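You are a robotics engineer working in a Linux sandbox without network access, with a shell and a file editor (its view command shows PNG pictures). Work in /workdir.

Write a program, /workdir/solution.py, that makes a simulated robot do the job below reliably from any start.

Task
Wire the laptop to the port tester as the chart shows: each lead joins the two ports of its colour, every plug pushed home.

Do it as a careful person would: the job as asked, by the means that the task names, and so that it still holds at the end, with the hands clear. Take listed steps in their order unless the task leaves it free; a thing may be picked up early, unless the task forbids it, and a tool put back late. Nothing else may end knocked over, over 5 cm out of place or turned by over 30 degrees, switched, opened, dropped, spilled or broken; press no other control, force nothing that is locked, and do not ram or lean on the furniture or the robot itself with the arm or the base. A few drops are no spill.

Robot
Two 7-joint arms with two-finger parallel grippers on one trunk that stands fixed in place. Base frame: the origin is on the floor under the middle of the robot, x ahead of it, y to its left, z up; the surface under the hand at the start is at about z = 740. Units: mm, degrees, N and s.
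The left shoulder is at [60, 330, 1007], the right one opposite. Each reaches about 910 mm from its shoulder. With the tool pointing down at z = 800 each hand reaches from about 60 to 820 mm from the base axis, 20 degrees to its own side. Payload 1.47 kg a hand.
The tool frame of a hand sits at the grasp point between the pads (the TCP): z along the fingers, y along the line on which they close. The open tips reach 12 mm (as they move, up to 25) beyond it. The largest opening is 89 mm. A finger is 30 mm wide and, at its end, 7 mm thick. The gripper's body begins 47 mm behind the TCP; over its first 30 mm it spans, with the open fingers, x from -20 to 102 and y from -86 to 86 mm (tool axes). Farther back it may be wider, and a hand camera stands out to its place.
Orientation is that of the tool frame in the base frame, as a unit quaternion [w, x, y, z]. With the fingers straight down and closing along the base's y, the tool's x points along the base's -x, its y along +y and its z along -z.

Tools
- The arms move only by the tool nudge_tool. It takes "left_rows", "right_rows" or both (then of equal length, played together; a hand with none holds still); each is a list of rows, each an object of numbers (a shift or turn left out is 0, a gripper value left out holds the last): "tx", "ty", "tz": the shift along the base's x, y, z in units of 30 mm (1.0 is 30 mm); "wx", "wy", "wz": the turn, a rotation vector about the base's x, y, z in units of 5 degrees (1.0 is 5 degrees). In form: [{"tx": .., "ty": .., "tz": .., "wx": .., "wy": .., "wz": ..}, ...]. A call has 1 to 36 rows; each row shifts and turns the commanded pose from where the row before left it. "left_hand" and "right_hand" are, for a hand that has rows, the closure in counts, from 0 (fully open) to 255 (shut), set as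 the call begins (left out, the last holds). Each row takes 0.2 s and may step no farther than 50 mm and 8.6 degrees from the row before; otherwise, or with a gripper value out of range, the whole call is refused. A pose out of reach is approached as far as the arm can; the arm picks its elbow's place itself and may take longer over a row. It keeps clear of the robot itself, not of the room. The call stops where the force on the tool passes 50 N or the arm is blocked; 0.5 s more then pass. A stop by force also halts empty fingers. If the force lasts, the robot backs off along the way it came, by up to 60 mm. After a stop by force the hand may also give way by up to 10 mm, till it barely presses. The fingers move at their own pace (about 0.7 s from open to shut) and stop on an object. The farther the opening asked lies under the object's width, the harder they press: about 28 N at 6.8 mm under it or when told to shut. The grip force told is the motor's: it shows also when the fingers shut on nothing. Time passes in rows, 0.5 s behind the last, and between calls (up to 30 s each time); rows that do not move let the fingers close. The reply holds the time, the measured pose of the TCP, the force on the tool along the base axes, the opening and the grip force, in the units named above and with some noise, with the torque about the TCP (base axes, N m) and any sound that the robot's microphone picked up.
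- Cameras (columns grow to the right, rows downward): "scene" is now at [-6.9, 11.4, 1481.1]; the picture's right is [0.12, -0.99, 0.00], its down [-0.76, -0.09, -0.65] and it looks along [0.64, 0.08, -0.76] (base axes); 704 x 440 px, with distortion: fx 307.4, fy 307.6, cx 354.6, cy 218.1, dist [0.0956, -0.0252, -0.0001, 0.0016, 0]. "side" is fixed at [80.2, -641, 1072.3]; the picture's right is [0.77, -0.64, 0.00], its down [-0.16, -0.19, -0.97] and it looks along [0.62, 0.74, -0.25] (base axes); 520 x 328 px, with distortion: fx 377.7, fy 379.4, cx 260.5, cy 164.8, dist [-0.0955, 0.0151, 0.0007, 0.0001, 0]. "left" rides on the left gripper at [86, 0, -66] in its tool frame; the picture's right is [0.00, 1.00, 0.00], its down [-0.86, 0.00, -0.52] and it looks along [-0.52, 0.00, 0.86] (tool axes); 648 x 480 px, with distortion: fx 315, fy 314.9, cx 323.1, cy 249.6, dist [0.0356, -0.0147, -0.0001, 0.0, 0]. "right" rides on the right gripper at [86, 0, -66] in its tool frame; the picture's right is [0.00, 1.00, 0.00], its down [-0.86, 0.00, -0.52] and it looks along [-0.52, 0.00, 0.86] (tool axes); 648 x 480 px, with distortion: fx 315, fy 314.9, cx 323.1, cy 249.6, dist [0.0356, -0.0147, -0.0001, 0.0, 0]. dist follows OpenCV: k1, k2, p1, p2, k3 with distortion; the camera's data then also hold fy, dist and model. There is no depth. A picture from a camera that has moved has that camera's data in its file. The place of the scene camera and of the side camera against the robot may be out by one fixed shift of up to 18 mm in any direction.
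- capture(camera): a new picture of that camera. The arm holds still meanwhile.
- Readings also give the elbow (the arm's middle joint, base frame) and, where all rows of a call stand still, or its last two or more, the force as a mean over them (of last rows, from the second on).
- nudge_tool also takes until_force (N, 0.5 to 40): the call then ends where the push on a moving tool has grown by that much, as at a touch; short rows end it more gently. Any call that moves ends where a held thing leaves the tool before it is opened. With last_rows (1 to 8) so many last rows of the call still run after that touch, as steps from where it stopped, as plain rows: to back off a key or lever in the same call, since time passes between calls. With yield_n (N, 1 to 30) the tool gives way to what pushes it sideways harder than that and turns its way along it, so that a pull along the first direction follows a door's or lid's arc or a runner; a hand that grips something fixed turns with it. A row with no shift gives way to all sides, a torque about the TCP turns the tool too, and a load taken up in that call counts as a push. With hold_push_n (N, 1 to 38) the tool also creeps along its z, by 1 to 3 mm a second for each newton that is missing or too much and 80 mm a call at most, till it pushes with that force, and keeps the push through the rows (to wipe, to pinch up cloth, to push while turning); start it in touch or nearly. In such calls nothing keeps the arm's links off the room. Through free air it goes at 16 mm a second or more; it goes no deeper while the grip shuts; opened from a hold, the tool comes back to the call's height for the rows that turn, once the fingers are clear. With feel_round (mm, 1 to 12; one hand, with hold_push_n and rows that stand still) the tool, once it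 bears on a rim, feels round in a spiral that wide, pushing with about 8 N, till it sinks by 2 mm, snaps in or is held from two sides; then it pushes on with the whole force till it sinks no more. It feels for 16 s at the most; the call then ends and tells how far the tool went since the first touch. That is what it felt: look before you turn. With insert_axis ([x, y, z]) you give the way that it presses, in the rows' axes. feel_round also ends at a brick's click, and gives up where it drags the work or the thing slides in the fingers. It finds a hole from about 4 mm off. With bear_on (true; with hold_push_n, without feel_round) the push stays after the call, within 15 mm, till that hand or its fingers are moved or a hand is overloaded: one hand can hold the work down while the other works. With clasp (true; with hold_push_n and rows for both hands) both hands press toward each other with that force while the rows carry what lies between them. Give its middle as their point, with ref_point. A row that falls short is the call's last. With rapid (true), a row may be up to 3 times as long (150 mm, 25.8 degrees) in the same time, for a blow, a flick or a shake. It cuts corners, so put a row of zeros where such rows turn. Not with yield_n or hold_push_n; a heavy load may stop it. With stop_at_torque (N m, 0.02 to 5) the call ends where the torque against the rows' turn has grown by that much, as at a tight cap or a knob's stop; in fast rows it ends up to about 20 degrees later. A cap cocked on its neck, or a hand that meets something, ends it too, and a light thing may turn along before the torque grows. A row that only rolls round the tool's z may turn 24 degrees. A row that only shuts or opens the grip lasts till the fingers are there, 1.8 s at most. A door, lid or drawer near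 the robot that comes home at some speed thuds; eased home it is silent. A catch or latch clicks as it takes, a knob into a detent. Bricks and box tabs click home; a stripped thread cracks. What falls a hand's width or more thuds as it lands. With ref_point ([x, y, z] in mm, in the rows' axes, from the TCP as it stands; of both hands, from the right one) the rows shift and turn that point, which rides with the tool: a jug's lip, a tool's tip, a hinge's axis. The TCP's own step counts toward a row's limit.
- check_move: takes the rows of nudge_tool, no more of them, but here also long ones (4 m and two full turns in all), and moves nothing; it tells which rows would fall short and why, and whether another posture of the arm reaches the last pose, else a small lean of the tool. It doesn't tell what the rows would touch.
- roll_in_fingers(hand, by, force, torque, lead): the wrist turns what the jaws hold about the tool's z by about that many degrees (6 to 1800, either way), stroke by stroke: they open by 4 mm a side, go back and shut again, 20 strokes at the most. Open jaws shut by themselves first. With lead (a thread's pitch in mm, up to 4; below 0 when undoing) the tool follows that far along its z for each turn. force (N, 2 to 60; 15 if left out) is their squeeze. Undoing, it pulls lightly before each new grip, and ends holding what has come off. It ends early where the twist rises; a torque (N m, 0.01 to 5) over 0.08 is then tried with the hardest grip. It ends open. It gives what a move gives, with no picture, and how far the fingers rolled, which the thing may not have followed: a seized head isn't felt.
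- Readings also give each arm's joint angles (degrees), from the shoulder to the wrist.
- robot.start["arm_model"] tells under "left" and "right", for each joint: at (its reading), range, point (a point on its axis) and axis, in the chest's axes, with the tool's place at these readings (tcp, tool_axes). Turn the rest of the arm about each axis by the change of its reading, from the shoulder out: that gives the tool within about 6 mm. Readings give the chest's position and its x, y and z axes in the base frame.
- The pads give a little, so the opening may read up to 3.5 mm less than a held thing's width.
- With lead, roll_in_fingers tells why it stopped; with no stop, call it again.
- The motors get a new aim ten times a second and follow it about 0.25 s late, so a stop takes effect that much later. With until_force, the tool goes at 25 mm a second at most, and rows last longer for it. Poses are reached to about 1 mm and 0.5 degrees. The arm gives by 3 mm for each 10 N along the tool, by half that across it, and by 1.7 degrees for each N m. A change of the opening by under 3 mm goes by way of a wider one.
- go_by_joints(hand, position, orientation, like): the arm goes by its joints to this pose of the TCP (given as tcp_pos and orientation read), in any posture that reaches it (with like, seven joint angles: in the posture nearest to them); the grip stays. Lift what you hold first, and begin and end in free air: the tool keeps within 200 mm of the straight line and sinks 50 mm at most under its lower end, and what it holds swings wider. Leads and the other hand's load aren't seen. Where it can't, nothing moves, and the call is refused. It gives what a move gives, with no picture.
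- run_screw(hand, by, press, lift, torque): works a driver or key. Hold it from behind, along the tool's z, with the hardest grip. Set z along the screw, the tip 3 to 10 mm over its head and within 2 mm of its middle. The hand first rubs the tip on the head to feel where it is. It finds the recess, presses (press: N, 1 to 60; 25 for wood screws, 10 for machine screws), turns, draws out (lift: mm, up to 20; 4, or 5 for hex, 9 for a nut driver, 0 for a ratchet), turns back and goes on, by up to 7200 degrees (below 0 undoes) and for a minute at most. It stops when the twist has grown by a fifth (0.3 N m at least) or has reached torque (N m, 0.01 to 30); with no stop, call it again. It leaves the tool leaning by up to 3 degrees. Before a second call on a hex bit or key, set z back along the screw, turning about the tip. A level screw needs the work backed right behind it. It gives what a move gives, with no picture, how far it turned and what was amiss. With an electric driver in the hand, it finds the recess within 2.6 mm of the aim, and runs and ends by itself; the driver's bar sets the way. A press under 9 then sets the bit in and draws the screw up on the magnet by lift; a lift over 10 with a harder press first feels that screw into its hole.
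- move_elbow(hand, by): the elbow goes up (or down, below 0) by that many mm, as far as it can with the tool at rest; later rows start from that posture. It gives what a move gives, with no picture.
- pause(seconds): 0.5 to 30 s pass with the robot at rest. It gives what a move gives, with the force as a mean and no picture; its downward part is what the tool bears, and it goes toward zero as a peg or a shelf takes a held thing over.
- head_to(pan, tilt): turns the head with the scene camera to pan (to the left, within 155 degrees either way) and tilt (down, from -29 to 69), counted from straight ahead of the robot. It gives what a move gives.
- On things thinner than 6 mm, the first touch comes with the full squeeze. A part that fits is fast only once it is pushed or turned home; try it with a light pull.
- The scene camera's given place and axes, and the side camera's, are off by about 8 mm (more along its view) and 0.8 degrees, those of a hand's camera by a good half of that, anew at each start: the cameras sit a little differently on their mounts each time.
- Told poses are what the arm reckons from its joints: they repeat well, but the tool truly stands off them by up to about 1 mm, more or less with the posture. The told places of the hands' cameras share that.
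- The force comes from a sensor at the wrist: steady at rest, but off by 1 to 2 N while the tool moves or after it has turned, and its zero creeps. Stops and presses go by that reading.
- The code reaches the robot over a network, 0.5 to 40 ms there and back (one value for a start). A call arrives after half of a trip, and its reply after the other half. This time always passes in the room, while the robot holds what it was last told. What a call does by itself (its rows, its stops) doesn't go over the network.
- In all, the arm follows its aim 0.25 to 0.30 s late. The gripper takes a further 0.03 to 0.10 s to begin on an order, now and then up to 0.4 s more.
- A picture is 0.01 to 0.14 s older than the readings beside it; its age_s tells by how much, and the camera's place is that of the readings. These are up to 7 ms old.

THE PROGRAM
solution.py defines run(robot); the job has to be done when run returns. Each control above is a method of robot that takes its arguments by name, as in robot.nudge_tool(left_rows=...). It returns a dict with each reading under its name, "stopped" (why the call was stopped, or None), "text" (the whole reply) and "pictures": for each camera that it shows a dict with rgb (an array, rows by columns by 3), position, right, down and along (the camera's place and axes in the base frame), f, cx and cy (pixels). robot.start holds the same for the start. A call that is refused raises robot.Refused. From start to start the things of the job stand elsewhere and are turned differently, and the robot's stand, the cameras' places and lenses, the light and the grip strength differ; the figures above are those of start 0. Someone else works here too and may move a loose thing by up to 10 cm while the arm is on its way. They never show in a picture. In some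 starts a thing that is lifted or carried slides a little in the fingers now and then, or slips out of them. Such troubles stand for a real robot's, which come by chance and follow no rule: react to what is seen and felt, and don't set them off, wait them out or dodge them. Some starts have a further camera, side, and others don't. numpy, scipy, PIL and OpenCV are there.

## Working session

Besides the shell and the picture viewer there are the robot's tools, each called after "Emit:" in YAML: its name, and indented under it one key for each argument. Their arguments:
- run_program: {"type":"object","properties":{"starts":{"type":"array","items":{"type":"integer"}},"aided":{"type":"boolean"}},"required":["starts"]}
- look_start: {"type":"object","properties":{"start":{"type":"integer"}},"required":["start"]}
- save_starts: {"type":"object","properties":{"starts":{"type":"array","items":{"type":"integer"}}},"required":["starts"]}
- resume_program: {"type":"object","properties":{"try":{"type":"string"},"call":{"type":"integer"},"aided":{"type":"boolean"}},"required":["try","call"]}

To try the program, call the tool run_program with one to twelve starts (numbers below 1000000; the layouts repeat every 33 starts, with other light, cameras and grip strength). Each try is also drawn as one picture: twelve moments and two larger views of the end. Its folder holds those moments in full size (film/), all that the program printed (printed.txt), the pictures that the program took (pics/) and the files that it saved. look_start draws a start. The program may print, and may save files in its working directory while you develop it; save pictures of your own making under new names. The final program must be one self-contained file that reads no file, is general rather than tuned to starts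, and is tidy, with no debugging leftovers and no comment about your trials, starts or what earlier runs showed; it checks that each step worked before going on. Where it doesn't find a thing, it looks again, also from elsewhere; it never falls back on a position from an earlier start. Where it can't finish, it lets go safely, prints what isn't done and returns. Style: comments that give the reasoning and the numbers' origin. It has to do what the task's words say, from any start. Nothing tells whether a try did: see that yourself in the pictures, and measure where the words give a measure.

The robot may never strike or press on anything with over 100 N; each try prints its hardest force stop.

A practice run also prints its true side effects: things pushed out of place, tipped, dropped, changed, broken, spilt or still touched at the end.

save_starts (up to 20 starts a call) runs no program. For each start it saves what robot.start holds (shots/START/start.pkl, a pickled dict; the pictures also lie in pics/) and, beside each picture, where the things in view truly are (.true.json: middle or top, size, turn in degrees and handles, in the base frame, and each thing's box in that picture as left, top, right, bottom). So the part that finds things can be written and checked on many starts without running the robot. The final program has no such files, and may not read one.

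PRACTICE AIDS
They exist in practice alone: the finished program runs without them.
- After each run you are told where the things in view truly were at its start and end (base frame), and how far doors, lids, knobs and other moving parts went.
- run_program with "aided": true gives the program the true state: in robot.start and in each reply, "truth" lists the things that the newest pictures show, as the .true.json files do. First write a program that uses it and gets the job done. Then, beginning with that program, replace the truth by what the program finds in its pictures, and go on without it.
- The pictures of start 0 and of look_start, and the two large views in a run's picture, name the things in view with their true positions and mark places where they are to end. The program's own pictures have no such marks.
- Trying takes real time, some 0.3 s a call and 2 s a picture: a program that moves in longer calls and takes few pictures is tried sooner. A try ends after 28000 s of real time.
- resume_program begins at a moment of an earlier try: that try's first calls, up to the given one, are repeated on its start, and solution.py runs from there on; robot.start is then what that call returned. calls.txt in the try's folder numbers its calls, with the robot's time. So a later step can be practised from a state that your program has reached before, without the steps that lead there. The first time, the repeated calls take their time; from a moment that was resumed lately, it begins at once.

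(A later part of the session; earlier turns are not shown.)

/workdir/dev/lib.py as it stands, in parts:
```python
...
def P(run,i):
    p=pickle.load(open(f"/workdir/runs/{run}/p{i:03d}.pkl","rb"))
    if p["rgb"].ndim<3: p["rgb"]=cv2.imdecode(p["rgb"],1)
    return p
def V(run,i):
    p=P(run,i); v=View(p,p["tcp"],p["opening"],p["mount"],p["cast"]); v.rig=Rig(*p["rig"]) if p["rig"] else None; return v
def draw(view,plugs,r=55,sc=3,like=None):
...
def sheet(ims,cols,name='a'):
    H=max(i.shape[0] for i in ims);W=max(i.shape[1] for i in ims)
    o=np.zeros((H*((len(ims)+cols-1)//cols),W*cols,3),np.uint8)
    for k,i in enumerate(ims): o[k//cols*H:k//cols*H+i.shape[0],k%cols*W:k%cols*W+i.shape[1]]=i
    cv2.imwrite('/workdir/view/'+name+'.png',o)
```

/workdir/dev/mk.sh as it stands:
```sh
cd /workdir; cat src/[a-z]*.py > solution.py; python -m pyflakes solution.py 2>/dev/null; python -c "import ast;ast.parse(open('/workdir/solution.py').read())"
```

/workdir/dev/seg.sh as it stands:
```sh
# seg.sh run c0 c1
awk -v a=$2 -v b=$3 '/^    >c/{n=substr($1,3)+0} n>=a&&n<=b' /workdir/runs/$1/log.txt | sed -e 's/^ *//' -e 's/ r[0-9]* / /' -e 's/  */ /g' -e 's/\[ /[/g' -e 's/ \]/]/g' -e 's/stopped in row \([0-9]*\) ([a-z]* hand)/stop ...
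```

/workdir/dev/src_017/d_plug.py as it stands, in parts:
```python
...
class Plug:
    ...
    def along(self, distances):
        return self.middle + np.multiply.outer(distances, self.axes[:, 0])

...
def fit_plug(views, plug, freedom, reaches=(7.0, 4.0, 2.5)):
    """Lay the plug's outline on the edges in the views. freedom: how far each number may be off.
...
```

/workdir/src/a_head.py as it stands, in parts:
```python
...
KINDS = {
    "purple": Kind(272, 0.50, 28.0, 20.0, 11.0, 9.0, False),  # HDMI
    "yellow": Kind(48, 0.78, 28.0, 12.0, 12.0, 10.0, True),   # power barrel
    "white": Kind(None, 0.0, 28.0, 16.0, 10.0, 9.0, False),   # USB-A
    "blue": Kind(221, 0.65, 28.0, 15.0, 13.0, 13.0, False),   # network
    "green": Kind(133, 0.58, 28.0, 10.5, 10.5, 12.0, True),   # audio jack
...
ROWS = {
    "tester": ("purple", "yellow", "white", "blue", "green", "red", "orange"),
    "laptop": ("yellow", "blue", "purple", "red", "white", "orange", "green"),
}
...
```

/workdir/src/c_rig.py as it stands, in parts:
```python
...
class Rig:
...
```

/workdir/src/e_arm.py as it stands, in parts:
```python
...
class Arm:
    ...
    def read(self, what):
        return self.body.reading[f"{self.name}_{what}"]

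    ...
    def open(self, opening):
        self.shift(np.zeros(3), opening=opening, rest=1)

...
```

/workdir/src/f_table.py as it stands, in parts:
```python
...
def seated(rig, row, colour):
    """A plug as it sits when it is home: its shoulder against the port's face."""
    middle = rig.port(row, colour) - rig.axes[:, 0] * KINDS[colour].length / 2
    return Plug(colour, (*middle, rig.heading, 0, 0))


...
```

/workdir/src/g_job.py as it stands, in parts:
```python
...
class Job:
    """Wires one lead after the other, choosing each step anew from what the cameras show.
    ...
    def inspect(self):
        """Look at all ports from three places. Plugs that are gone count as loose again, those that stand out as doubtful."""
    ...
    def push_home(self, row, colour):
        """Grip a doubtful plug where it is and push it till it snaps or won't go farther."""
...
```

View /workdir/view/a.png

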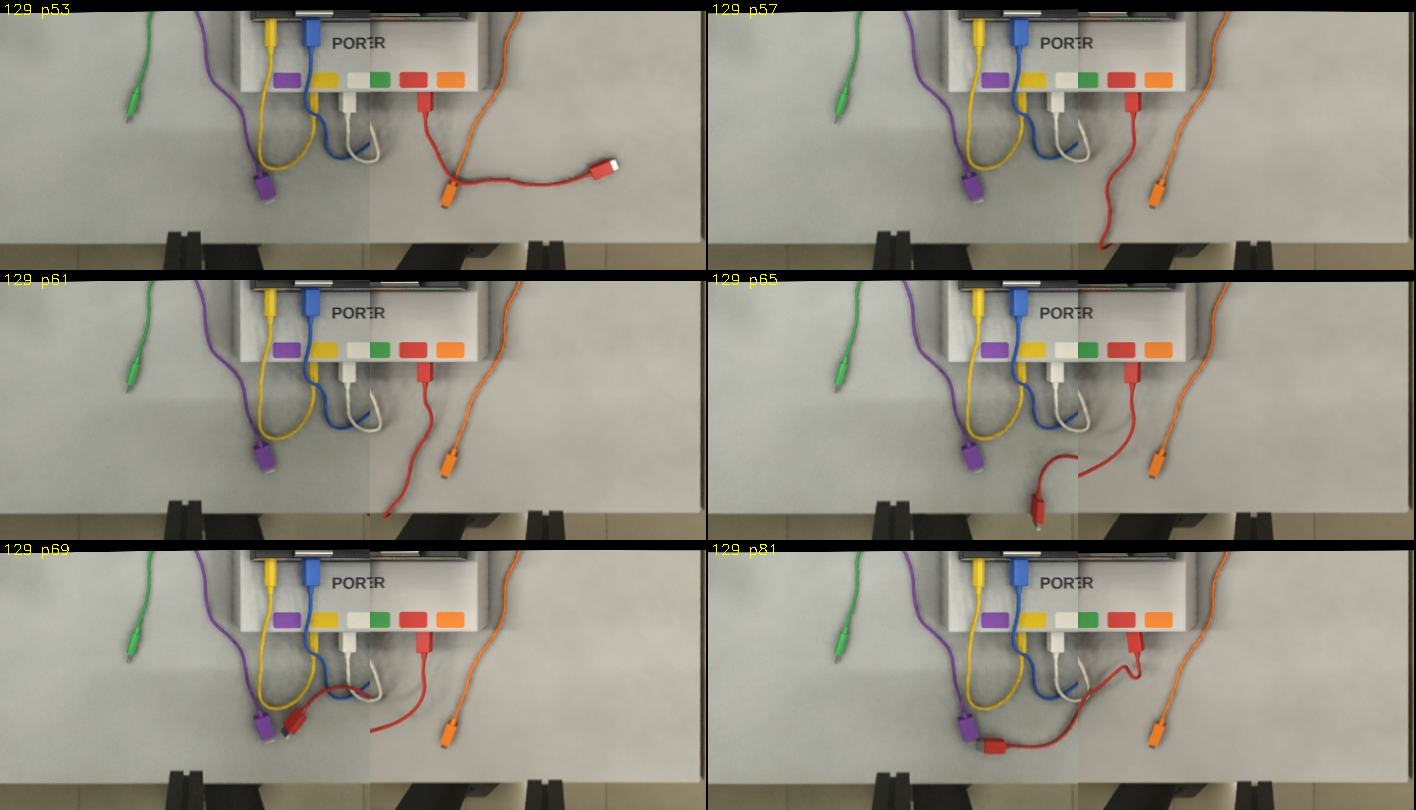

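```bash
cd /workdir && sh dev/seg.sh 024_start129 280 293 200; ls runs/024_start129/*.pkl | tail -4; grep -i -E 'unplug|click|snap|pop' runs/024_start129/log.txt | sed 's/.*\] //' | sort | uniq -c | sort -rn | head; cat dev/lib.py
```

```text
>c281 t570 l [425.2 -152.9 874.8] h131 e [-0.4 0.3 0.1] [-0.2 0.1 -0.1] F [-0.2, -0.1, 0.3] w 24.8 [36 33 21 90 -13 60 12] 
pic p077 left
# close [506.08 -173.89 29.] 124.05 61.54
>c283 t572 l [438. -153.5 874.8] h124 e [-0.1 0.3 0.3] [0.2 -0.1 0.] F [-0.2, -0.2, -0.1] w 24.8 [35 34 22 87 -14 61 5] 
pic p078 left
>c285 t574 l [512.6 -103.1 874.8] h124 e [0.6 0. 0.5] [0. 0. 0.] F [-0.2, -0.2, -0.2] w 24.8 [29 37 20 83 -14 63 -4] 
pic p079 left
# close [507.44 -176.2 30.] 115.79 62.69
>c287 t576 l [507.4 -176.2 804.3] h116 e [-0.3 -0.2 -0.2] [0. -0.2 0.] F [-0.2, -0.5, 0.4] w 14.0 [37 53 20 67 -18 63 -7] 
>c288 t577 l [507.4 -176.3 795.2] h116 e [-0.8 0.1 0.1] [0. -0.1 0.] F [-0.2, 0.0, -0.2] w 14.0 [37 54 19 67 -18 62 -7] 
# touched 0.0
>c289 t579 l [507.2 -176.2 795.3] h116 e [0.2 0.1 0.] [0. -0.1 0.] F [1.8, 0.0, -0.2] w 3.2 [37 54 19 67 -18 62 -7] 
# grasp red touched 0.0 w 3.2 27.1 30.0 lean 0.0
# set down [551. -168. 739.85] 129.81 22.98 reach 69.57 tail 150.0
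>c290 t581 l [551. -168. 779.1] h130 e [-0.3 0.1 -0.1] [-0.1 0. 0.] F [-0.3, 0.4, 0.6] w 3.2 [37 62 16 55 -15 65 2] 
>c291 t583 l [550.9 -168. 767.1] h130 e [-0. -0.4 0.1] [-0.1 0. 0.] F [-0.3, 0.0, 0.9] w 3.2 [37 63 16 55 -16 64 2] 
>c292 t584 l [550.9 -168.1 767.1] h130 e [-0.1 -0. -0.2] [-0.1 0. 0.] F [0.0, 0.0, 0.1] w 13.2 [37 63 16 55 -16 64 2] 
>c293 t586 l [550.9 -168.1 889.8] h130 e [0. -0.4 0.1] [-0.2 0.1 0.] F [0.0, 0.2, 0.0] w 13.2 [38 57 16 45 -14 79 0] 
runs/024_start129/p135.pkl
runs/024_start129/p136.pkl
runs/024_start129/p137.pkl
runs/024_start129/p138.pkl
      4 heard: snap | stopped in row 11 (right hand): touch
      3 heard: snap | stopped in row 3 (right hand): it sank and bears again, or is held from two sides; the commanded pose is now the measured one
      2 heard: snap | stopped in row 3 (left hand): it sank and bears again, or is held from two sides; the commanded pose is now the measured one
      2 heard: snap | stopped in row 10 (right hand): touch
      1 heard: snap | stopped in row 17 (left hand): touch
      1 heard: snap | stopped in row 11 (left hand): touch
      1 heard: snap | stopped in row 10 (left hand): touch
import glob,pickle,sys,os
for _f in sorted(glob.glob('/workdir/src/[a-y]*.py')): exec(compile(open(_f).read(),_f,'exec'))
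np.set_printoptions(suppress=True, precision=2, linewidth=200)
def note(*a): print('  #',*[round(float(x),2) if isinstance(x,(float,np.floating)) else x for x in a])
def P(run,i):
    p=pickle.load(open(f"/workdir/runs/{run}/p{i:03d}.pkl","rb"))
    if p["rgb"].ndim<3: p["rgb"]=cv2.imdecode(p["rgb"],1)
    return p
def V(run,i):
    p=P(run,i); v=View(p,p["tcp"],p["opening"],p["mount"],p["cast"]); v.rig=Rig(*p["rig"]) if p["rig"] else None; return v
def draw(view,plugs,r=55,sc=3,like=None):
    c=view.project(plugs[0].middle); 
    M=np.array([[sc,0,-(c[0]-r)*sc],[0,sc,-(c[1]-r)*sc]])
    src=view.picture['rgb'][:,:,::-1] if like is None else cv2.cvtColor((view.likeness(like)*200).astype(np.uint8),cv2.COLOR_GRAY2BGR)
    im=cv2.warpAffine(np.ascontiguousarray(src),M,(int(2*r*sc),int(2*r*sc)),flags=cv2.INTER_CUBIC)
    for p,col in zip(plugs,[(255,255,0),(255,0,255),(0,0,0)]*3):
        uv=(view.project(p.at(p.outline()))-c+r)*sc
        cv2.polylines(im,[cv2.convexHull((uv*16).astype(np.int32))],True,col,1,cv2.LINE_AA,4)
        t=(view.project(p.tip)-c+r)*sc; cv2.circle(im,tuple(t.astype(int)),2,col,-1)
    cv2.putText(im,'%.2f'%plugs[0].quality,(2,12),0,.4,(0,0,255),1)
    return im
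def sheet(ims,cols,name='a'):
    H=max(i.shape[0] for i in ims);W=max(i.shape[1] for i in ims)
    o=np.zeros((H*((len(ims)+cols-1)//cols),W*cols,3),np.uint8)
    for k,i in enumerate(ims): o[k//cols*H:k//cols*H+i.shape[0],k%cols*W:k%cols*W+i.shape[1]]=i
    cv2.imwrite('/workdir/view/'+name+'.png',o)
```

```bash
cd /workdir && cat > /tmp/a.py <<'E'
exec(open('/workdir/dev/lib.py').read())
ims=[]
for run,i in (('024_start129',137),('024_start129',138),('024_start128',None)):
    if i is None: i=len(glob.glob(f'runs/{run}/p*.pkl'))
    v=V(run,i)
    ims.append(draw(v,[seated(v.rig,'tester',c) for c in ('red','green','orange')],r=110,sc=2.2))
sheet(ims,3)
E
python /tmp/a.py; cat runs/024_start129/printed.txt | head; ls runs/024_start129 | grep -v pkl
```

```text
All seven leads are wired, every plug home.
calls.txt
film
film.png
log.txt
pics
printed.txt
solution.py
```

View /workdir/view/a.png

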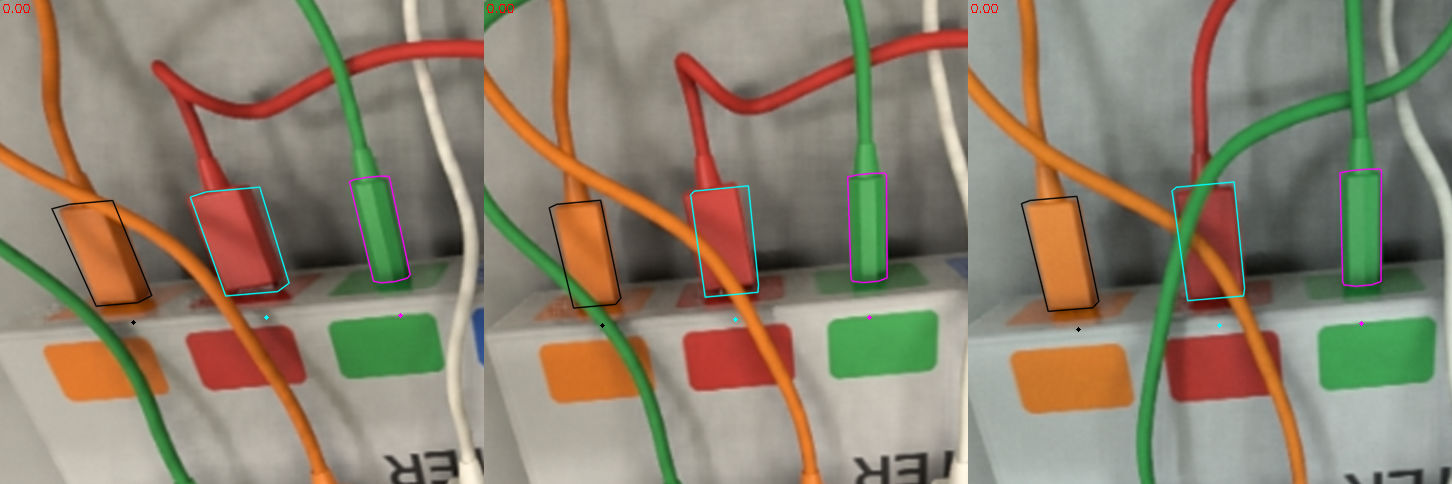

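```bash
cd /workdir && cat > dev/insp2.py <<'E'
exec(open('/workdir/dev/lib.py').read())
import re,json
out=[]
for pat in sys.argv[1:]:
  for d in sorted(glob.glob('runs/'+pat)):
    run=os.path.basename(d); L=open(d+'/log.txt').read().split('\n')
    last=None;pics=[]
    for l in L:
        m=re.match(r'  pic p(\d+)',l)
        if m: pics.append(int(m.group(1)))
        if l.startswith('# inspect'): last=pics[-3:]
    if not last or not os.path.exists(d+'/p%03d.pkl'%last[-1]): continue
    vs=[V(run,i) for i in last]; st=P(run,last[-1])['state']
    rig=Rig(*np.mean([a[2] for a in st['arms']],0))
    for row,c in st['home']:
        s=seated(rig,row,c)
        p=fit_plug(vs,s,(2,2,2,6,6,0),(4.0,2.5))
        dd=p.pose-s.pose
        rear=(p.along(-14)-s.along(-14))
        out.append((run,row,c,*map(float,dd[:5]),p.quality,*map(float,rear)))
json.dump(out,open('/tmp/insp.json','w'))
for c in KINDS:
  for row in ROWS:
    a=np.array([o[3:] for o in out if o[1]==row and o[2]==c])
    print(c,row,len(a),'med',np.median(a,0),'sd',a.std(0))
for o in out:
    if abs(o[6])>3 or abs(o[10])>1.2: print(o[:3],np.array(o[3:]))
E
time python dev/insp2.py '017_*' '018_*' '024_*'
```

```text
purple tester 27 med [ 1.25 -0.18  1.54  1.34 -3.77  0.55  1.29 -0.49  2.51] sd [0.59 0.55 1.08 0.65 2.28 0.06 0.6  0.62 1.33]
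purple laptop 27 med [ 1.56  0.05  0.84 -1.    4.4   0.62  1.61  0.23 -0.1 ] sd [1.   0.46 0.86 1.12 2.55 0.05 1.01 0.47 0.81]
yellow tester 26 med [ 2.59 -0.26  1.48  0.26 -0.59  0.7   2.59 -0.43  1.7 ] sd [0.74 0.44 0.89 1.07 2.21 0.08 0.73 0.39 1.05]
yellow laptop 26 med [ 0.91 -0.58  1.16 -2.15  2.24  0.55  0.95 -0.29  0.5 ] sd [0.99 0.44 0.72 0.95 2.06 0.05 1.   0.54 0.88]
white tester 27 med [-1.38 -0.17 -0.69  0.21 -2.48  0.77 -1.36 -0.13 -0.15] sd [0.63 0.37 0.77 0.62 2.83 0.14 0.63 0.41 1.06]
white laptop 27 med [ 0.14  0.21 -0.94 -0.11 -1.37  0.77  0.14  0.22 -0.47] sd [0.51 0.3  0.56 0.47 1.54 0.11 0.51 0.32 0.72]
blue tester 27 med [ 1.38  0.39  0.96  0.53 -2.59  0.7   1.42  0.32  1.94] sd [0.45 0.35 0.73 0.75 1.71 0.1  0.45 0.46 0.97]
blue laptop 27 med [ 1.08 -0.23  0.93 -1.59  3.32  0.59  1.11  0.01  0.3 ] sd [0.74 0.49 0.88 1.43 1.83 0.04 0.74 0.45 0.68]
green tester 26 med [ 2.15 -0.03  0.88 -0.08  1.02  0.78  2.17  0.05  0.63] sd [0.75 0.28 0.57 0.88 1.4  0.09 0.75 0.34 0.73]
green laptop 26 med [ 1.13  0.44  0.72  2.72  2.78  0.65  1.19 -0.11  0.02] sd [0.64 0.33 0.43 0.96 1.74 0.05 0.65 0.39 0.67]
red tester 27 med [ 0.87  0.39  0.91 -1.09 -2.6   0.61  0.89  0.64  1.67] sd [1.09 0.87 1.03 2.15 1.89 0.07 1.07 1.35 1.27]
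red laptop 26 med [ 2.58 -0.04  1.12 -0.36  7.19  0.64  2.66  0.09 -0.56] sd [0.85 0.39 0.8  0.92 1.57 0.04 0.86 0.35 0.82]
orange tester 27 med [ 0.35  0.4   0.55 -0.36  0.93  0.69  0.38  0.47  0.39] sd [1.33 0.53 1.08 1.38 2.46 0.1  1.32 0.7  1.37]
orange laptop 27 med [ 0.74  0.31  1.13  4.23  3.73  0.59  0.74 -0.47  0.13] sd [0.8  0.41 0.6  2.14 2.61 0.03 0.82 0.57 0.65]
('017_start33', 'laptop', 'yellow') [ 1.23 -1.17  2.35 -3.35  2.47  0.58  1.26 -0.35  1.74]
('017_start33', 'tester', 'orange') [-0.39  1.18  1.6  -0.93  2.81  0.53 -0.37  1.41  0.92]
('017_start34', 'laptop', 'orange') [ 0.29  0.67  0.19  4.67  3.73  0.62  0.37 -0.47 -0.72]
('017_start34', 'tester', 'blue') [ 1.06  1.15  0.2  -0.21 -3.79  0.63  1.09  1.2   1.12]
('017_start41', 'laptop', 'green') [ 2.2   1.03  0.85  3.44  3.57  0.66  2.25  0.19 -0.02]
('017_start41', 'tester', 'orange') [-0.07  1.31  0.04 -3.05 -1.03  0.65 -0.04  2.06  0.29]
('017_start41', 'tester', 'red') [ 1.92  1.02  1.13 -1.09 -3.94  0.66  1.95  1.28  2.1 ]
('017_start44', 'laptop', 'green') [ 1.57  0.44  0.46  3.06  5.32  0.71  1.65 -0.3  -0.83]
('017_start44', 'laptop', 'orange') [ 1.45  0.87  1.41  4.98  7.54  0.62  1.63 -0.33 -0.42]
('017_start46', 'laptop', 'green') [ 0.85 -0.1   0.62  3.29  4.53  0.74  0.92 -0.9  -0.48]
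('017_start46', 'laptop', 'orange') [ 0.33  0.06  1.24  4.75  4.42  0.62  0.43 -1.1   0.16]
('017_start46', 'tester', 'red') [-3.06 -3.04  0.05  8.28  3.01  0.62 -2.89 -5.05 -0.69]
('017_start47', 'laptop', 'blue') [ 1.51 -0.31 -0.04 -3.87  3.54  0.54  1.57  0.64 -0.9 ]
('017_start47', 'laptop', 'orange') [ 1.69  0.42  2.06  4.76  6.62  0.57  1.83 -0.74  0.44]
('017_start54', 'tester', 'blue') [ 1.74  0.87  1.58 -1.49 -1.31  0.54  1.74  1.23  1.9 ]
('017_start65', 'laptop', 'green') [ 1.69  0.74  0.9   3.54  5.94  0.67  1.8  -0.12 -0.55]
('017_start65', 'laptop', 'orange') [ 1.76  0.75  1.9   5.54  6.74  0.68  1.93 -0.59  0.26]
('018_start100', 'laptop', 'orange') [ 0.49 -0.01  1.13  4.38  5.75  0.62  0.6  -1.07 -0.27]
('018_start104', 'laptop', 'orange') [-0.54  0.56  1.63  6.78  7.37  0.58 -0.33 -1.08 -0.17]
('018_start114', 'laptop', 'orange') [ 0.75  0.12  1.41  4.52  3.38  0.55  0.82 -0.98  0.58]
('018_start117', 'laptop', 'orange') [-0.41  0.31  1.84  4.23  3.09  0.58 -0.35 -0.72  1.08]
('018_start117', 'tester', 'orange') [ 1.95  1.55  1.94 -1.6  -0.27  0.7   1.96  1.94  2.01]
('018_start117', 'tester', 'purple') [ 0.99 -1.11  3.22  1.43 -1.25  0.54  1.   -1.46  3.53]
('018_start117', 'tester', 'red') [ 0.91  1.13  3.65 -0.66 -3.3   0.63  0.94  1.29  4.46]
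('018_start118', 'laptop', 'orange') [ 1.22  0.12  0.61  5.01  5.12  0.55  1.33 -1.1  -0.64]
('018_start118', 'laptop', 'purple') [ 0.45  0.54  0.84 -4.44  3.73  0.59  0.52  1.63 -0.07]
('018_start119', 'laptop', 'green') [ 1.38  0.78  1.35  3.6   3.92  0.65  1.44 -0.1   0.39]
('018_start119', 'laptop', 'orange') [ 1.26  1.01  1.88  5.32  9.12  0.58  1.5  -0.27 -0.34]
('018_start119', 'tester', 'purple') [ 1.18 -0.69  1.75  2.69 -4.48  0.58  1.24 -1.34  2.85]
('018_start121', 'laptop', 'green') [ 0.44  0.76  0.85  3.57  5.12  0.71  0.52 -0.1  -0.4 ]
('018_start121', 'laptop', 'orange') [ 3.32  1.09  1.61  3.99  6.84  0.65  3.46  0.13 -0.06]
('018_start122', 'tester', 'red') [-0.35  1.3   1.33 -2.64 -2.3   0.61 -0.33  1.95  1.89]
('018_start125', 'laptop', 'orange') [ 0.49  0.49  1.35  3.47  2.62  0.59  0.53 -0.36  0.71]
('018_start125', 'tester', 'purple') [ 1.23 -0.91  3.09  2.2  -4.2   0.58  1.27 -1.45  4.12]
('024_start124', 'laptop', 'green') [ 1.49  0.4   0.59  3.44  4.81  0.68  1.56 -0.44 -0.58]
('024_start126', 'laptop', 'green') [ 2.88  0.69  0.66  3.06  4.06  0.67  2.93 -0.05 -0.34]
('024_start126', 'laptop', 'orange') [ 0.23  0.36  0.85  4.63  6.08  0.6   0.35 -0.76 -0.63]
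('024_start126', 'tester', 'orange') [ 0.52 -0.44 -2.63  3.49  7.67  0.67  0.67 -1.28 -4.5 ]
('024_start126', 'tester', 'yellow') [ 1.59  0.13  1.38  3.42 -6.45  0.59  1.71 -0.7   2.95]
('024_start127', 'laptop', 'yellow') [ 0.73 -1.79  1.07  0.04  3.19  0.57  0.75 -1.8   0.29]
('024_start127', 'tester', 'purple') [ 1.31 -1.14  1.48  2.35 -7.08  0.48  1.43 -1.71  3.2 ]
('024_start127', 'tester', 'white') [-0.97 -1.2  -0.14  1.38  4.71  0.38 -0.91 -1.54 -1.29]
('024_start128', 'laptop', 'orange') [ 2.17 -0.1   0.26  4.69  5.56  0.57  2.28 -1.24 -1.1 ]
('024_start129', 'laptop', 'green') [ 1.08 -0.03  0.75  3.2   4.46  0.66  1.14 -0.81 -0.33]
('024_start129', 'laptop', 'orange') [ 0.3  -0.68  0.82  4.63  4.36  0.61  0.38 -1.8  -0.25]
('024_start129', 'tester', 'red') [-1.25 -1.86 -0.36  4.82  2.51  0.71 -1.19 -3.03 -0.98]
('024_start132', 'laptop', 'orange') [ 0.26  0.15 -0.05  3.13  3.67  0.62  0.3  -0.62 -0.94]
real	0m24.288s
user	0m24.143s
sys	0m0.233s
```

```bash
cd /workdir && cat > /tmp/a.py <<'E'
exec(open('/workdir/dev/lib.py').read())
ims=[]
for run,c,ks in (('017_start46','red',(1,0)),('024_start126','orange',(1,0)),('024_start127','white',(2,1))):
  for k in ks:
    i=len(glob.glob(f'runs/{run}/p*.pkl'))-k
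    v=V(run,i)
    ims.append(draw(v,[seated(v.rig,'tester',c)],r=100,sc=2.2))
sheet([ims[i] for i in (0,2,4,1,3,5)],3)
E
python /tmp/a.py; grep -E 'inspect|PUSH' runs/017_start46/log.txt runs/024_start12[67]/log.txt; python dev/br.py -a 024_start126 017_start46
```

```text
runs/017_start46/log.txt:# inspect {}
runs/024_start126/log.txt:# inspect {}
runs/024_start127/log.txt:# inspect {}
== 017_start46

p18 c43 r green L z0.0 r-1/0 q0.98 t-0.1 w10.8 lay11 h(1.0,1) in7 s-0.1
p23 c66 r green T z0.0 r-1/-0 q1.00 t-0.1 w10.8 h(2.0,1)MOVED in8 s-1.6
p28 c88 r orange T z1.1 r1/0 q0.97 t-1.25 w13.2 lay10 h(0.6,1) in1 in7 s-0.1
p33 c112 r orange L z1.8 r0/1 q0.98 t-0.85 w13.2 h(0.0,1) in-1 in8 s-1.1
p38 c133 r yellow L z0.1 r-1/0 q0.97 t1.75 w12.0 SETDOWN
p42 c149 l yellow L z0.0 r-1/-0 q0.95 t0.1 w12.0 lay4 h(2.4,5)MOVED in6 s-2.6
p47 c172 r yellow T CABLE t-0.0 w3.6 SETDOWN
p53 c192 r yellow T z0.0 r-1/-0 q0.98 t-0.0 w12.0 h(1.4,3)MOVED in3 s-2.9
p58 c212 l purple T z0.0 r-1/0 q0.94 t-0.0 w20.0 lay34 h(0.0,-1) in4 s-0.9
p63 c235 r purple L z0.9 r-1/1 q0.98 t-1.39 w20.0 h(-0.2,-0) in0 in10 s-1.3
p68 c256 l white T z0.0 r1/-0 q0.99 t-0.0 w15.9 lay8 h(0.8,-1) in2 in9 s-0.0
p73 c280 r white L z0.0 r-2/1 q0.91 t-0.2 w15.9 h(1.6,0)MOVED in5 s-1.5
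p78 c301 l blue L z0.0 r-1/1 q0.96 t0.1 w14.8 lay4 h(0.4,2) in2 in15 s-1.7
p83 c325 r blue T z0.9 r-0/-0 q0.96 t-1.04 w15.2 h(-0.4,-4) in5 s-0.1
p88 c348 r red T z0.0 r1/1 q0.96 t-0.2 w15.9 lay16 h(0.6,-1) in-4 in7 s1.3
p93 c373 r red L z0.0 r2/-0 q0.95 t-0.2 w15.9 h(0.0,-5) in4 s-0.5
== 024_start126

p18 c43 l purple T z1.2 r-0/-0 q0.97 t-1.26 w20.0 lay0 h(-0.4,0) in-1 in10 s-0.8
p23 c67 r purple L z0.0 r1/0 q0.98 t-0.28 w20.0 l4 h(-0.2,-3) in3 s-0.3
p28 c87 l blue L z0.9 r0/1 q0.96 t-0.82 w14.8 lay1 h(-1.2,-2) in7 s0.3
p33 c110 r blue T z0.0 r-1/-0 q0.95 t-0.2 w15.2 h(0.6,-0) in2 in14 s-1.2
p38 c131 l white T z0.0 r0/-1 q1.00 t-0.1 w16.0 lay17 h(0.6,-0) in3 s-0.3
p43 c154 l white L z0.0 r0/3 q0.85 t-0.2 w16.0 h(0.6,-0) in4 s-0.7
p48 c174 l green L z0.3 r-1/0 q0.99 t-0.29 w10.8 SETDOWN
p52 c190 r green L z0.4 r-1/0 q0.98 t-0.36 w10.8 lay30 h(0.2,1) in7 s-0.8
p57 c213 l green T z0.2 r-1/-0 q0.98 t-0.08 w10.8 h(0.8,1) in8 s-1.2
p62 c233 r red T z0.0 r-0/-0 q0.88 t-0.2 w16.0 lay15 h(0.0,-1) in1 in10 s-1.1
p67 c257 r red L z0.0 r2/-0 q0.96 t0.1 w16.0 h(0.2,-3) in3 s-0.4
p72 c277 r orange T z1.0 r0/-0 q0.90 t-0.96 w13.2 lay16 h(0.4,1) in2 in8 s-0.7
p77 c301 r orange L z0.1 r0/-2 q0.97 t-0.05 w13.2 h(0.6,-0) in2 in8 s-1.1
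p82 c322 r yellow L z0.1 r-0/0 q0.98 t-0.25 w12.0 SETDOWN
p86 c338 l yellow L z0.4 r-1/-0 q0.94 t-0.27 w11.6 lay15 h(0.6,2) in-0 in11 s-0.8
p91 c362 l yellow T z0.0 r-1/0 q0.95 t0.1 w12.0 h(1.0,1) in6 s-1.1
```

View /workdir/view/a.png

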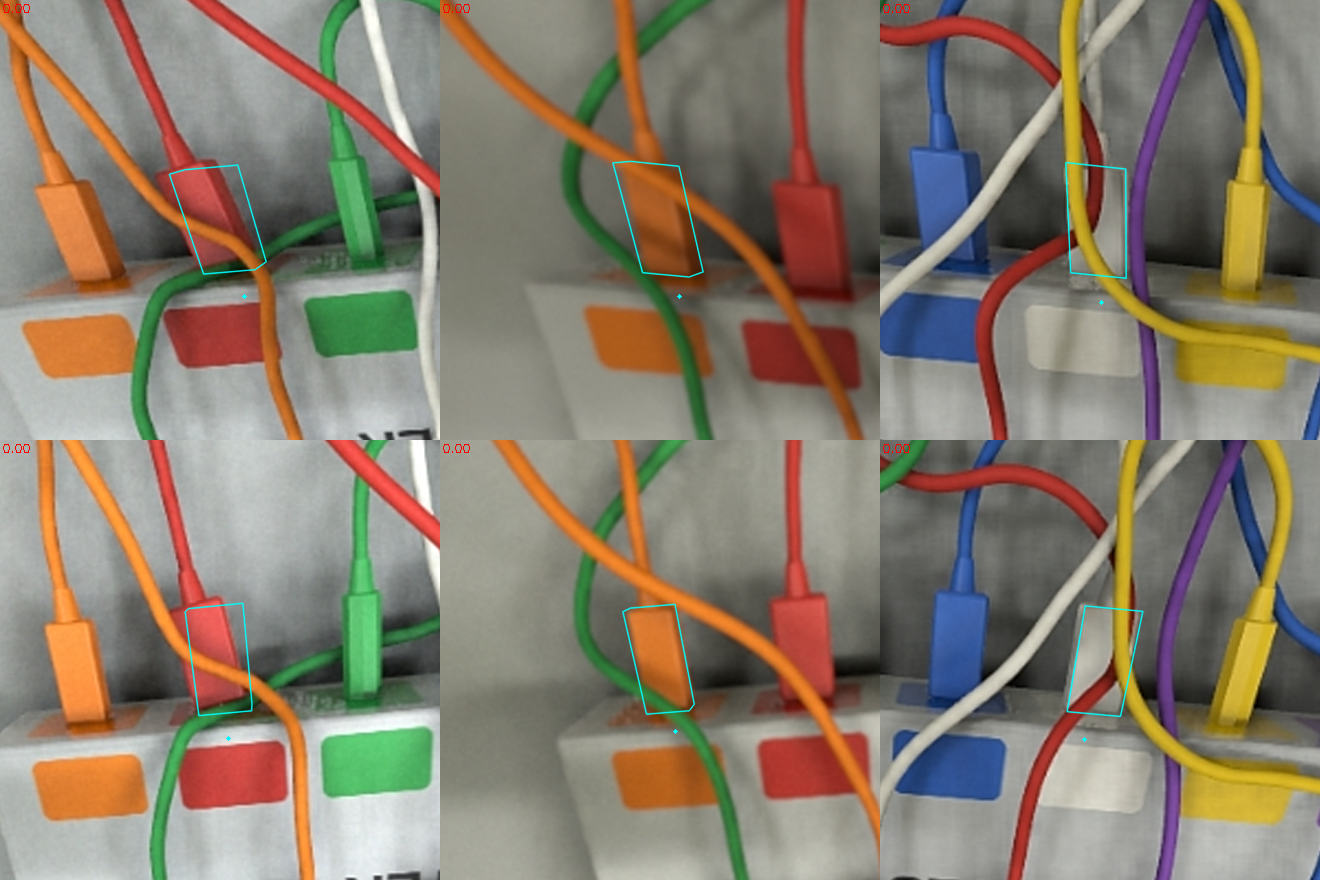

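```bash
cd /workdir && cat dev/rs.py; cat > /tmp/x.py <<'E'
def _work(j):
    j.doubtful[('tester','red')]=1.0
    j.push_home('tester','red')
    j.inspect()
    for port in (('tester','white'),('laptop','red'),('tester','green')):
        j.doubtful[port]=0.0
        j.push_home(*port)
    j.inspect()
Job.work=_work
E
python dev/rs.py 024_start129 138 /tmp/x.py
```

```text
# rs.py run pic [extra.py]: build solution.py to resume after that picture
import sys,pickle,os
s=pickle.load(open('/workdir/runs/%s/p%03d.pkl'%(sys.argv[1],int(sys.argv[2])),'rb'))['state']
os.system('sh /workdir/dev/mk.sh')
open('/workdir/solution.py','a').write('\n_RESUME=%r\n'%s+''.join(open(f).read() for f in sys.argv[3:]))
print('call',s['call'],len(s['home']),'home')
call 540 14 home
```

Emit:
resume_program:
  try: "024_start129"
  call: 540
  aided: true

```text
start 129: the program crashed; ended at 1074 s after 0 calls; force stops 0; side effects: none; picture: runs/025_start129/film.png
truly, at the start (base frame, mm): yellow lead middle [695.0, -360.0, 743.0]; yellow plug middle [846.0, -353.0, 746.0], turned -88.0 degrees; yellow plug middle [543.0, -367.0, 746.0], turned -88.0 degrees; blue lead middle [696.0, 298.0, 743.0]; blue plug middle [846.0, 328.0, 746.0], turned -78.0 degrees; blue plug middle [546.0, 264.0, 746.0], turned -78.0 degrees; purple lead middle [621.0, 82.0, 743.0]; purple plug middle [763.0, 135.0, 745.0], turned -69.0 degrees; purple plug middle [480.0, 26.0, 745.0], turned -69.0 degrees; red lead middle [591.0, -506.0, 743.0]; red plug middle [742.0, -513.0, 745.0], turned -93.0 degrees; red plug middle [440.0, -500.0, 745.0], turned -93.0 degrees; white lead middle [629.0, 245.0, 743.0]; white plug middle [780.0, 248.0, 745.0], turned -89.0 degrees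; white plug middle [477.0, 244.0, 745.0], turned -89.0 degrees; orange lead middle [610.0, -271.0, 743.0]
truly, at the end (base frame, mm): yellow lead middle [562.0, 19.0, 772.0]; yellow plug middle [597.0, -27.0, 766.0], turned -90.0 degrees; yellow plug middle [677.0, 36.0, 806.0], turned 90.0 degrees; blue lead middle [570.0, -54.0, 767.0]; blue plug middle [598.0, -111.0, 766.0], turned -90.0 degrees; blue plug middle [678.0, -6.0, 806.0], turned 90.0 degrees; purple lead middle [569.0, 2.0, 797.0]; purple plug middle [676.0, -48.0, 806.0], turned -90.0 degrees; purple plug middle [596.0, 15.0, 767.0], turned 90.0 degrees; red lead middle [577.0, -128.0, 781.0]; red plug middle [676.0, -90.0, 805.0], turned 89.0 degrees; red plug middle [595.0, -197.0, 765.0], turned 95.0 degrees; white lead middle [566.0, -113.0, 769.0]; white plug middle [676.0, -132.0, 806.0], turned -90.0 degrees; white plug middle [596.0, -69.0, 766.0], turned 90.0 degrees; orange lead middle [568.0, -223.0, 782.0]
Traceback (most recent call last):
  File "solution.py", line 1711, in run
    try: _run(_Count(robot))
         ~~~~^^^^^^^^^^^^^^^
  File "solution.py", line 1656, in run
    job.work()
    ~~~~~~~~^^
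  File "solution.py", line 1717, in _work
    j.push_home('tester','red')
    ~~~~~~~~~~~^^^^^^^^^^^^^^^^
  File "solution.py", line 1602, in push_home
    self.grasp_in_port(arm, row, colour)
    ~~~~~~~~~~~~~~~~~~^^^^^^^^^^^^^^^^^^
  File "solution.py", line 1540, in grasp_in_port
    self.grasp(arm, hold_on(plug, 0)._replace(port=row), max(self.lean_for(arm, row, colour), 0))
    ~~~~~~~~~~^^^^^^^^^^^^^^^^^^^^^^^^^^^^^^^^^^^^^^^^^^^^^^^^^^^^^^^^^^^^^^^^^^^^^^^^^^^^^^^^^^^
  File "solution.py", line 1287, in grasp
    if not arm.go((over, heading, lean), (goal + (height + 3) * UP, heading, lean), opening=max(width, 6) + 8, step=30):
           ~~~~~~^^^^^^^^^^^^^^^^^^^^^^^^^^^^^^^^^^^^^^^^^^^^^^^^^^^^^^^^^^^^^^^^^^^^^^^^^^^^^^^^^^^^^^^^^^^^^^^^^^^^^^
  File "solution.py", line 684, in go
    return self.body.play({self: self.route(stops, step, ramp)}, **options)
           ~~~~~~~~~~~~~~^^^^^^^^^^^^^^^^^^^^^^^^^^^^^^^^^^^^^^^^^^^^^^^^^^
  File "solution.py", line 1693, in _dplay
    if _RNG[0] is None: _RNG[0]=np.random.default_rng(int(s.robot.start['pictures']['left']['rgb'].sum()))
                                                          ~~~~~~~~~~~~~~~~~~~~~~~~~^^^^^^^^
KeyError: 'left'
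```

```bash
cd /workdir && sed -i "s/int(s.robot.start\['pictures'\]\['left'\]\['rgb'\].sum())/sum(int(p['rgb'].sum()) for p in s.robot.start['pictures'].values())/" src/z_debug.py && python dev/rs.py 024_start129 138 /tmp/x.py
```

```text
call 540 14 home
```

Emit:
resume_program:
  try: "024_start129"
  call: 540
  aided: true

```text
start 129: the program ran to its end; ended at 1139 s after 39 calls; force stops 0; side effects: none; picture: runs/026_start129/film.png
truly, at the start (base frame, mm): yellow lead middle [695.0, -360.0, 743.0]; yellow plug middle [846.0, -353.0, 746.0], turned -88.0 degrees; yellow plug middle [543.0, -367.0, 746.0], turned -88.0 degrees; blue lead middle [696.0, 298.0, 743.0]; blue plug middle [846.0, 328.0, 746.0], turned -78.0 degrees; blue plug middle [546.0, 264.0, 746.0], turned -78.0 degrees; purple lead middle [621.0, 82.0, 743.0]; purple plug middle [763.0, 135.0, 745.0], turned -69.0 degrees; purple plug middle [480.0, 26.0, 745.0], turned -69.0 degrees; red lead middle [591.0, -506.0, 743.0]; red plug middle [742.0, -513.0, 745.0], turned -93.0 degrees; red plug middle [440.0, -500.0, 745.0], turned -93.0 degrees; white lead middle [629.0, 245.0, 743.0]; white plug middle [780.0, 248.0, 745.0], turned -89.0 degrees; white plug middle [477.0, 244.0, 745.0], turned -89.0 degrees; orange lead middle [610.0, -271.0, 743.0]
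truly, at the end (base frame, mm): yellow lead middle [562.0, 19.0, 772.0]; yellow plug middle [597.0, -27.0, 766.0], turned -90.0 degrees; yellow plug middle [677.0, 36.0, 806.0], turned 90.0 degrees; blue lead middle [570.0, -54.0, 767.0]; blue plug middle [598.0, -111.0, 766.0], turned -90.0 degrees; blue plug middle [678.0, -6.0, 806.0], turned 90.0 degrees; purple lead middle [569.0, 2.0, 797.0]; purple plug middle [676.0, -48.0, 806.0], turned -90.0 degrees; purple plug middle [596.0, 15.0, 767.0], turned 90.0 degrees; red lead middle [535.0, -111.0, 764.0]; red plug middle [585.0, -59.0, 749.0], turned 72.0 degrees; red plug middle [595.0, -193.0, 766.0], turned 83.0 degrees; white lead middle [566.0, -113.0, 769.0]; white plug middle [676.0, -132.0, 806.0], turned -90.0 degrees; white plug middle [596.0, -69.0, 766.0], turned 90.0 degrees; orange lead middle [568.0, -222.0, 778.0]
Not done: the red plug may not be right home in the tester; the red plug is not in the laptop
```

```bash
cd /workdir && sh dev/seg.sh 026_start129 540 600 260
```

```text
>c541 t1076 r [589.2 -196.1 799.] h-0 e [-0.3 0.8 0.2] [-0.3 -0.1 -0.3] F [2.8, 1.2, 0.1] w 24.4 [-5 29 21 110 -15 44 -155] 
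>c542 t1078 r [589.1 -195.9 786.1] h-0 e [0.4 0.2 8.1] [-0.4 -0.1 -0.2] F [0.3, -0.2, 1.5] w 24.4 [-5 30 21 110 -16 44 -155] stop7: touch
>c543 t1079 r [589.5 -195.7 795.7] h-0 e [-1.6 -0.5 0.] [0.1 0. 0.1] F [0.5, 0.6, 1.0] w 23.9 [-5 29 21 110 -16 44 -155] 
# touched 8.2
>c544 t1080 r [589.1 -195.8 795.7] h-0 e [-1.2 -0.3 0.2] [0.1 0. 0.1] F [0.2, 0.5, 0.7] w 31.2 [-5 29 21 110 -16 44 -155] 
>c545 t1082 r [588.8 -195.9 889.8] h-0 e [-0.6 -0.1 0.6] [0.1 -0.2 0.1] F [-0.1, -0.1, -0.3] w 31.2 [-8 20 25 106 -10 56 -159] 
>c546 t1084 r [645.2 -16.8 919.8] h-5 e [0.1 0.4 -1.] [0.1 0.1 0.4] F [-0.3, -0.2, 0.1] w 79.7 [14 45 24 63 -17 75 -139] 
pic p001 right
>c548 t1086 r [645.2 -101.8 919.8] h-5 e [-0.3 -0.1 -0.5] [0.1 0.1 0.4] F [-0.3, -0.2, -0.4] w 79.7 [4 36 25 78 -15 69 -146] 
pic p002 right
>c550 t1087 r [645.1 -186.8 919.8] h-5 e [-0.6 -0.4 -0.2] [0.1 0.1 -0.] F [-0.3, -0.1, -0.2] w 79.7 [-5 30 24 87 -13 66 -153] 
pic p003 right
# inspect {}
# JOB right white tester PUSH
>c552 t1091 r [590.4 -70.1 799.] h-0 e [0.1 0.3 0.1] [-0.1 -0.1 0.1] F [0.0, -0.2, 0.1] w 23.9 [5 37 25 97 -20 50 -142] 
>c553 t1093 r [590.4 -70. 786.] h-0 e [-0.1 -0.5 -0.6] [0. -0.1 0.1] F [0.2, 0.0, -0.2] w 23.9 [5 39 24 98 -20 48 -141] 
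# touched -0.6
>c554 t1094 r [590.4 -70.1 785.9] h-0 e [-0.2 0.3 0.6] [0. -0.1 0.2] F [-0.5, 1.9, -0.3] w 16.0 [5 39 25 98 -20 48 -141] 
# grasp white touched -0.6 w 16.0 26.9 21.5 lean 0.0
>c555 t1096 r [610.3 -70.1 786.] h-0 e [-19.8 0.4 0.7] [-0.2 0.5 0.1] F [-0.4, 0.9, 0.4] w 16.0 [6 39 25 97 -20 49 -141] stop6: touch
# JAM 17 -19.85
>c556 t1100 r [610.5 -69.7 786.7] h0 e [-19.2 0.1 -1.4] [0. 0.1 0.1] F [-1.0, 0.5, 0.2] w 16.0 [5 39 25 96 -20 50 -142] stop16: touch
# JAM 30 -19.05
>c557 t1101 r [590.8 -69.6 785.3] h0 e [0.4 -0.1 -0.1] [0.5 -0.2 0.1] F [-2.4, 0.9, 0.2] w 16.0 [5 39 25 97 -20 49 -142] 
>c558 t1102 r [590.9 -69.6 785.3] h0 e [1.4 -0.1 0.9] [0.2 -0.7 -0.5] F [0.3, -0.1, 0.1] w 23.2 [5 39 25 97 -20 48 -141] 
>c559 t1104 r [591.3 -69.6 889.8] h0 e [0.3 -0.9 0.9] [0.1 -0.7 -0.5] F [0.2, 0.3, 0.1] w 23.2 [3 30 28 93 -16 61 -144] heard: pop
# JOB right red laptop PUSH
>c560 t1105 r [670.3 -91.2 839.] h-0 e [-0.1 -0.5 -0.2] [0.1 -0.3 -0.] F [0.0, -0.5, 0.3] w 23.9 [5 46 25 74 -20 63 -148] 
>c561 t1108 r [670.3 -91.3 826.] h-0 e [0.3 -0.8 1.] [0.1 -0.3 -0.1] F [-0.2, 0.1, -0.2] w 23.9 [5 47 24 75 -20 62 -148] 
# touched 1.0
>c562 t1109 r [670.4 -91.5 826.2] h-0 e [0.3 0.5 0.9] [0.1 -0.2 -0.1] F [-0.1, 0.0, 0.1] w 0.0 [5 47 24 75 -20 62 -148] 
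# grasp red touched 1.0 w 0.0 21.2 62.1 lean 0.0
>c563 t1111 r [670.5 -91.4 826.4] h-0 e [0.2 0.4 0.7] [0. -0.1 -0.1] F [-0.2, 0.0, 0.1] w 6.0 [5 47 24 75 -20 62 -148] 
>c564 t1112 r [670.5 -91.3 889.8] h-0 e [0.2 -0.4 0.8] [0.2 -0.2 -0.1] F [-0.1, -0.3, 0.1] w 6.0 [5 44 26 71 -19 69 -149] 
# JOB right green tester PUSH
>c565 t1114 r [590.2 -154.1 799.3] h-0 e [-0. 0.1 -0.2] [-0.3 0.2 -0.] F [-0.4, 0.3, 0.5] w 18.8 [-5 32 26 106 -19 47 -149] 
>c566 t1117 r [590.2 -154.1 785.7] h-0 e [-0. -0.5 0.2] [-0.3 0.2 -0.] F [0.1, -0.2, -0.2] w 18.8 [-4 34 25 106 -20 45 -148] 
# touched 0.15
>c567 t1118 r [590.2 -154.2 785.8] h-0 e [-0.3 0.3 0.4] [-0.1 0.1 0.1] F [-0.2, 2.6, -0.3] w 10.8 [-4 34 26 106 -20 45 -148] 
# grasp green touched 0.15 w 10.8 27.6 21.2 lean 0.0
>c568 t1120 r [610.1 -154.1 785.9] h-0 e [-20. 0.2 0.3] [-0.2 0.2 0.2] F [-0.5, 1.2, 0.3] w 10.8 [-4 34 26 106 -20 45 -148] stop7: touch
# JAM 17 -20.13
>c569 t1124 r [610.1 -153.9 786.2] h0 e [-17.2 0.2 -1.6] [-0.2 1.6 0.1] F [-0.6, 0.9, 0.1] w 10.8 [-4 35 26 103 -20 48 -149] stop16: touch
# JAM 30 -17.33
>c570 t1124 r [592.4 -153.7 784.6] h0 e [0.4 -0. 0.] [0. -0.1 0.] F [2.8, 1.0, 0.0] w 10.8 [-4 35 26 104 -20 48 -149] 
>c571 t1126 r [592.5 -153.7 784.6] h0 e [-0.5 -0. -0.1] [0. -0.1 0.] F [-0.2, 0.3, -0.1] w 17.6 [-4 35 26 104 -20 48 -149] 
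>c572 t1127 r [592.4 -153.7 889.8] h0 e [-0.3 0.3 0.2] [0. -0.2 -0.] F [0.1, 0.3, -0.6] w 17.6 [-7 26 30 100 -14 60 -153] 
>c573 t1129 r [645.2 -16.8 919.8] h-5 e [-0.4 0.3 -0.1] [-0. -0.1 -0.] F [-0.2, 0.2, 0.0] w 79.7 [12 45 27 63 -20 76 -138] 
pic p004 right
>c575 t1131 r [645.2 -101.8 919.8] h-5 e [-0.5 -0.5 -0.2] [0.1 -0.1 -0.] F [0.0, 0.4, 0.0] w 79.7 [1 36 28 78 -17 70 -144] 
pic p005 right
>c577 t1133 r [645.1 -186.8 919.8] h-5 e [-0.4 -0.6 -0.] [0.1 -0.1 -0.] F [-0.3, 0.3, -0.2] w 79.7 [-8 30 28 87 -15 66 -152] 
pic p006 right
# inspect {('laptop', 'red'): None}
>c579 t1139 r [400. -560. 1020.] h-160 e [-0.4 -0.6 0.] [0. -0.2 -0.2] F [-2.6, -0.1, 0.5] w 79.7 [-37 -13 2 122 1 71 -55] 
```

```bash
cd /workdir && grep -o 'heard: [a-z, ]*' runs/*/log.txt | sed 's/runs\///; s/\/log.txt//' | grep -v 'heard: snap *$' | sort | uniq -c; cat > /tmp/a.py <<'E'
exec(open('/workdir/dev/lib.py').read())
for i in (2,5):
  for t in P('026_start129',i)['truth']:
    if 'red plug' in str(t) or 'white plug' in str(t): print(i,t)
ims=[]
for run,i in (('026_start129',2),('026_start129',3),('026_start129',5)):
    v=V(run,i)
    ims.append(draw(v,[seated(v.rig,'tester',c) for c in ('red','green','orange')],r=160,sc=1.5))
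sheet(ims,3)
E
python /tmp/a.py
```

```text
      1 008_start9:heard: pop 
      1 011_start22:heard: pop, thud
      1 011_start22:heard: thud
      2 011_start22:heard: thud, thud
      1 011_start22:heard: thud, thud, thud, thud
      1 011_start6:heard: thud 
      1 012_start24:heard: pop
      1 013_start3:heard: thud, thud
      1 018_start122:heard: thud 
      1 026_start129:heard: pop
2 {'name': 'red plug', 'centre': [676.0, -90.0, 805.0], 'size': [16.0, 10.0, 45.0], 'yaw': 89.0, 'tilt': 93, 'foot_top_z': [799.0, 811.0]}
2 {'name': 'red plug', 'centre': [595.0, -196.0, 765.0], 'size': [16.0, 10.0, 45.0], 'yaw': 93.0, 'tilt': 94, 'foot_top_z': [758.0, 771.0]}
2 {'name': 'white plug', 'centre': [676.0, -132.0, 806.0], 'size': [16.0, 10.0, 45.0], 'yaw': -90.0, 'tilt': 90, 'foot_top_z': [801.0, 811.0]}
2 {'name': 'white plug', 'centre': [596.0, -69.0, 766.0], 'size': [16.0, 10.0, 45.0], 'yaw': 90.0, 'tilt': 90, 'foot_top_z': [761.0, 771.0]}
5 {'name': 'red plug', 'centre': [585.0, -59.0, 749.0], 'size': [16.0, 10.0, 45.0], 'yaw': 72.0, 'tilt': 74, 'foot_top_z': [738.0, 760.0]}
5 {'name': 'red plug', 'centre': [595.0, -193.0, 766.0], 'size': [16.0, 10.0, 45.0], 'yaw': 83.0, 'tilt': 90, 'foot_top_z': [761.0, 771.0]}
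5 {'name': 'white plug', 'centre': [676.0, -132.0, 806.0], 'size': [16.0, 10.0, 45.0], 'yaw': -90.0, 'tilt': 90, 'foot_top_z': [801.0, 811.0]}
5 {'name': 'white plug', 'centre': [596.0, -69.0, 766.0], 'size': [16.0, 10.0, 45.0], 'yaw': 90.0, 'tilt': 91, 'foot_top_z': [760.0, 771.0]}
```

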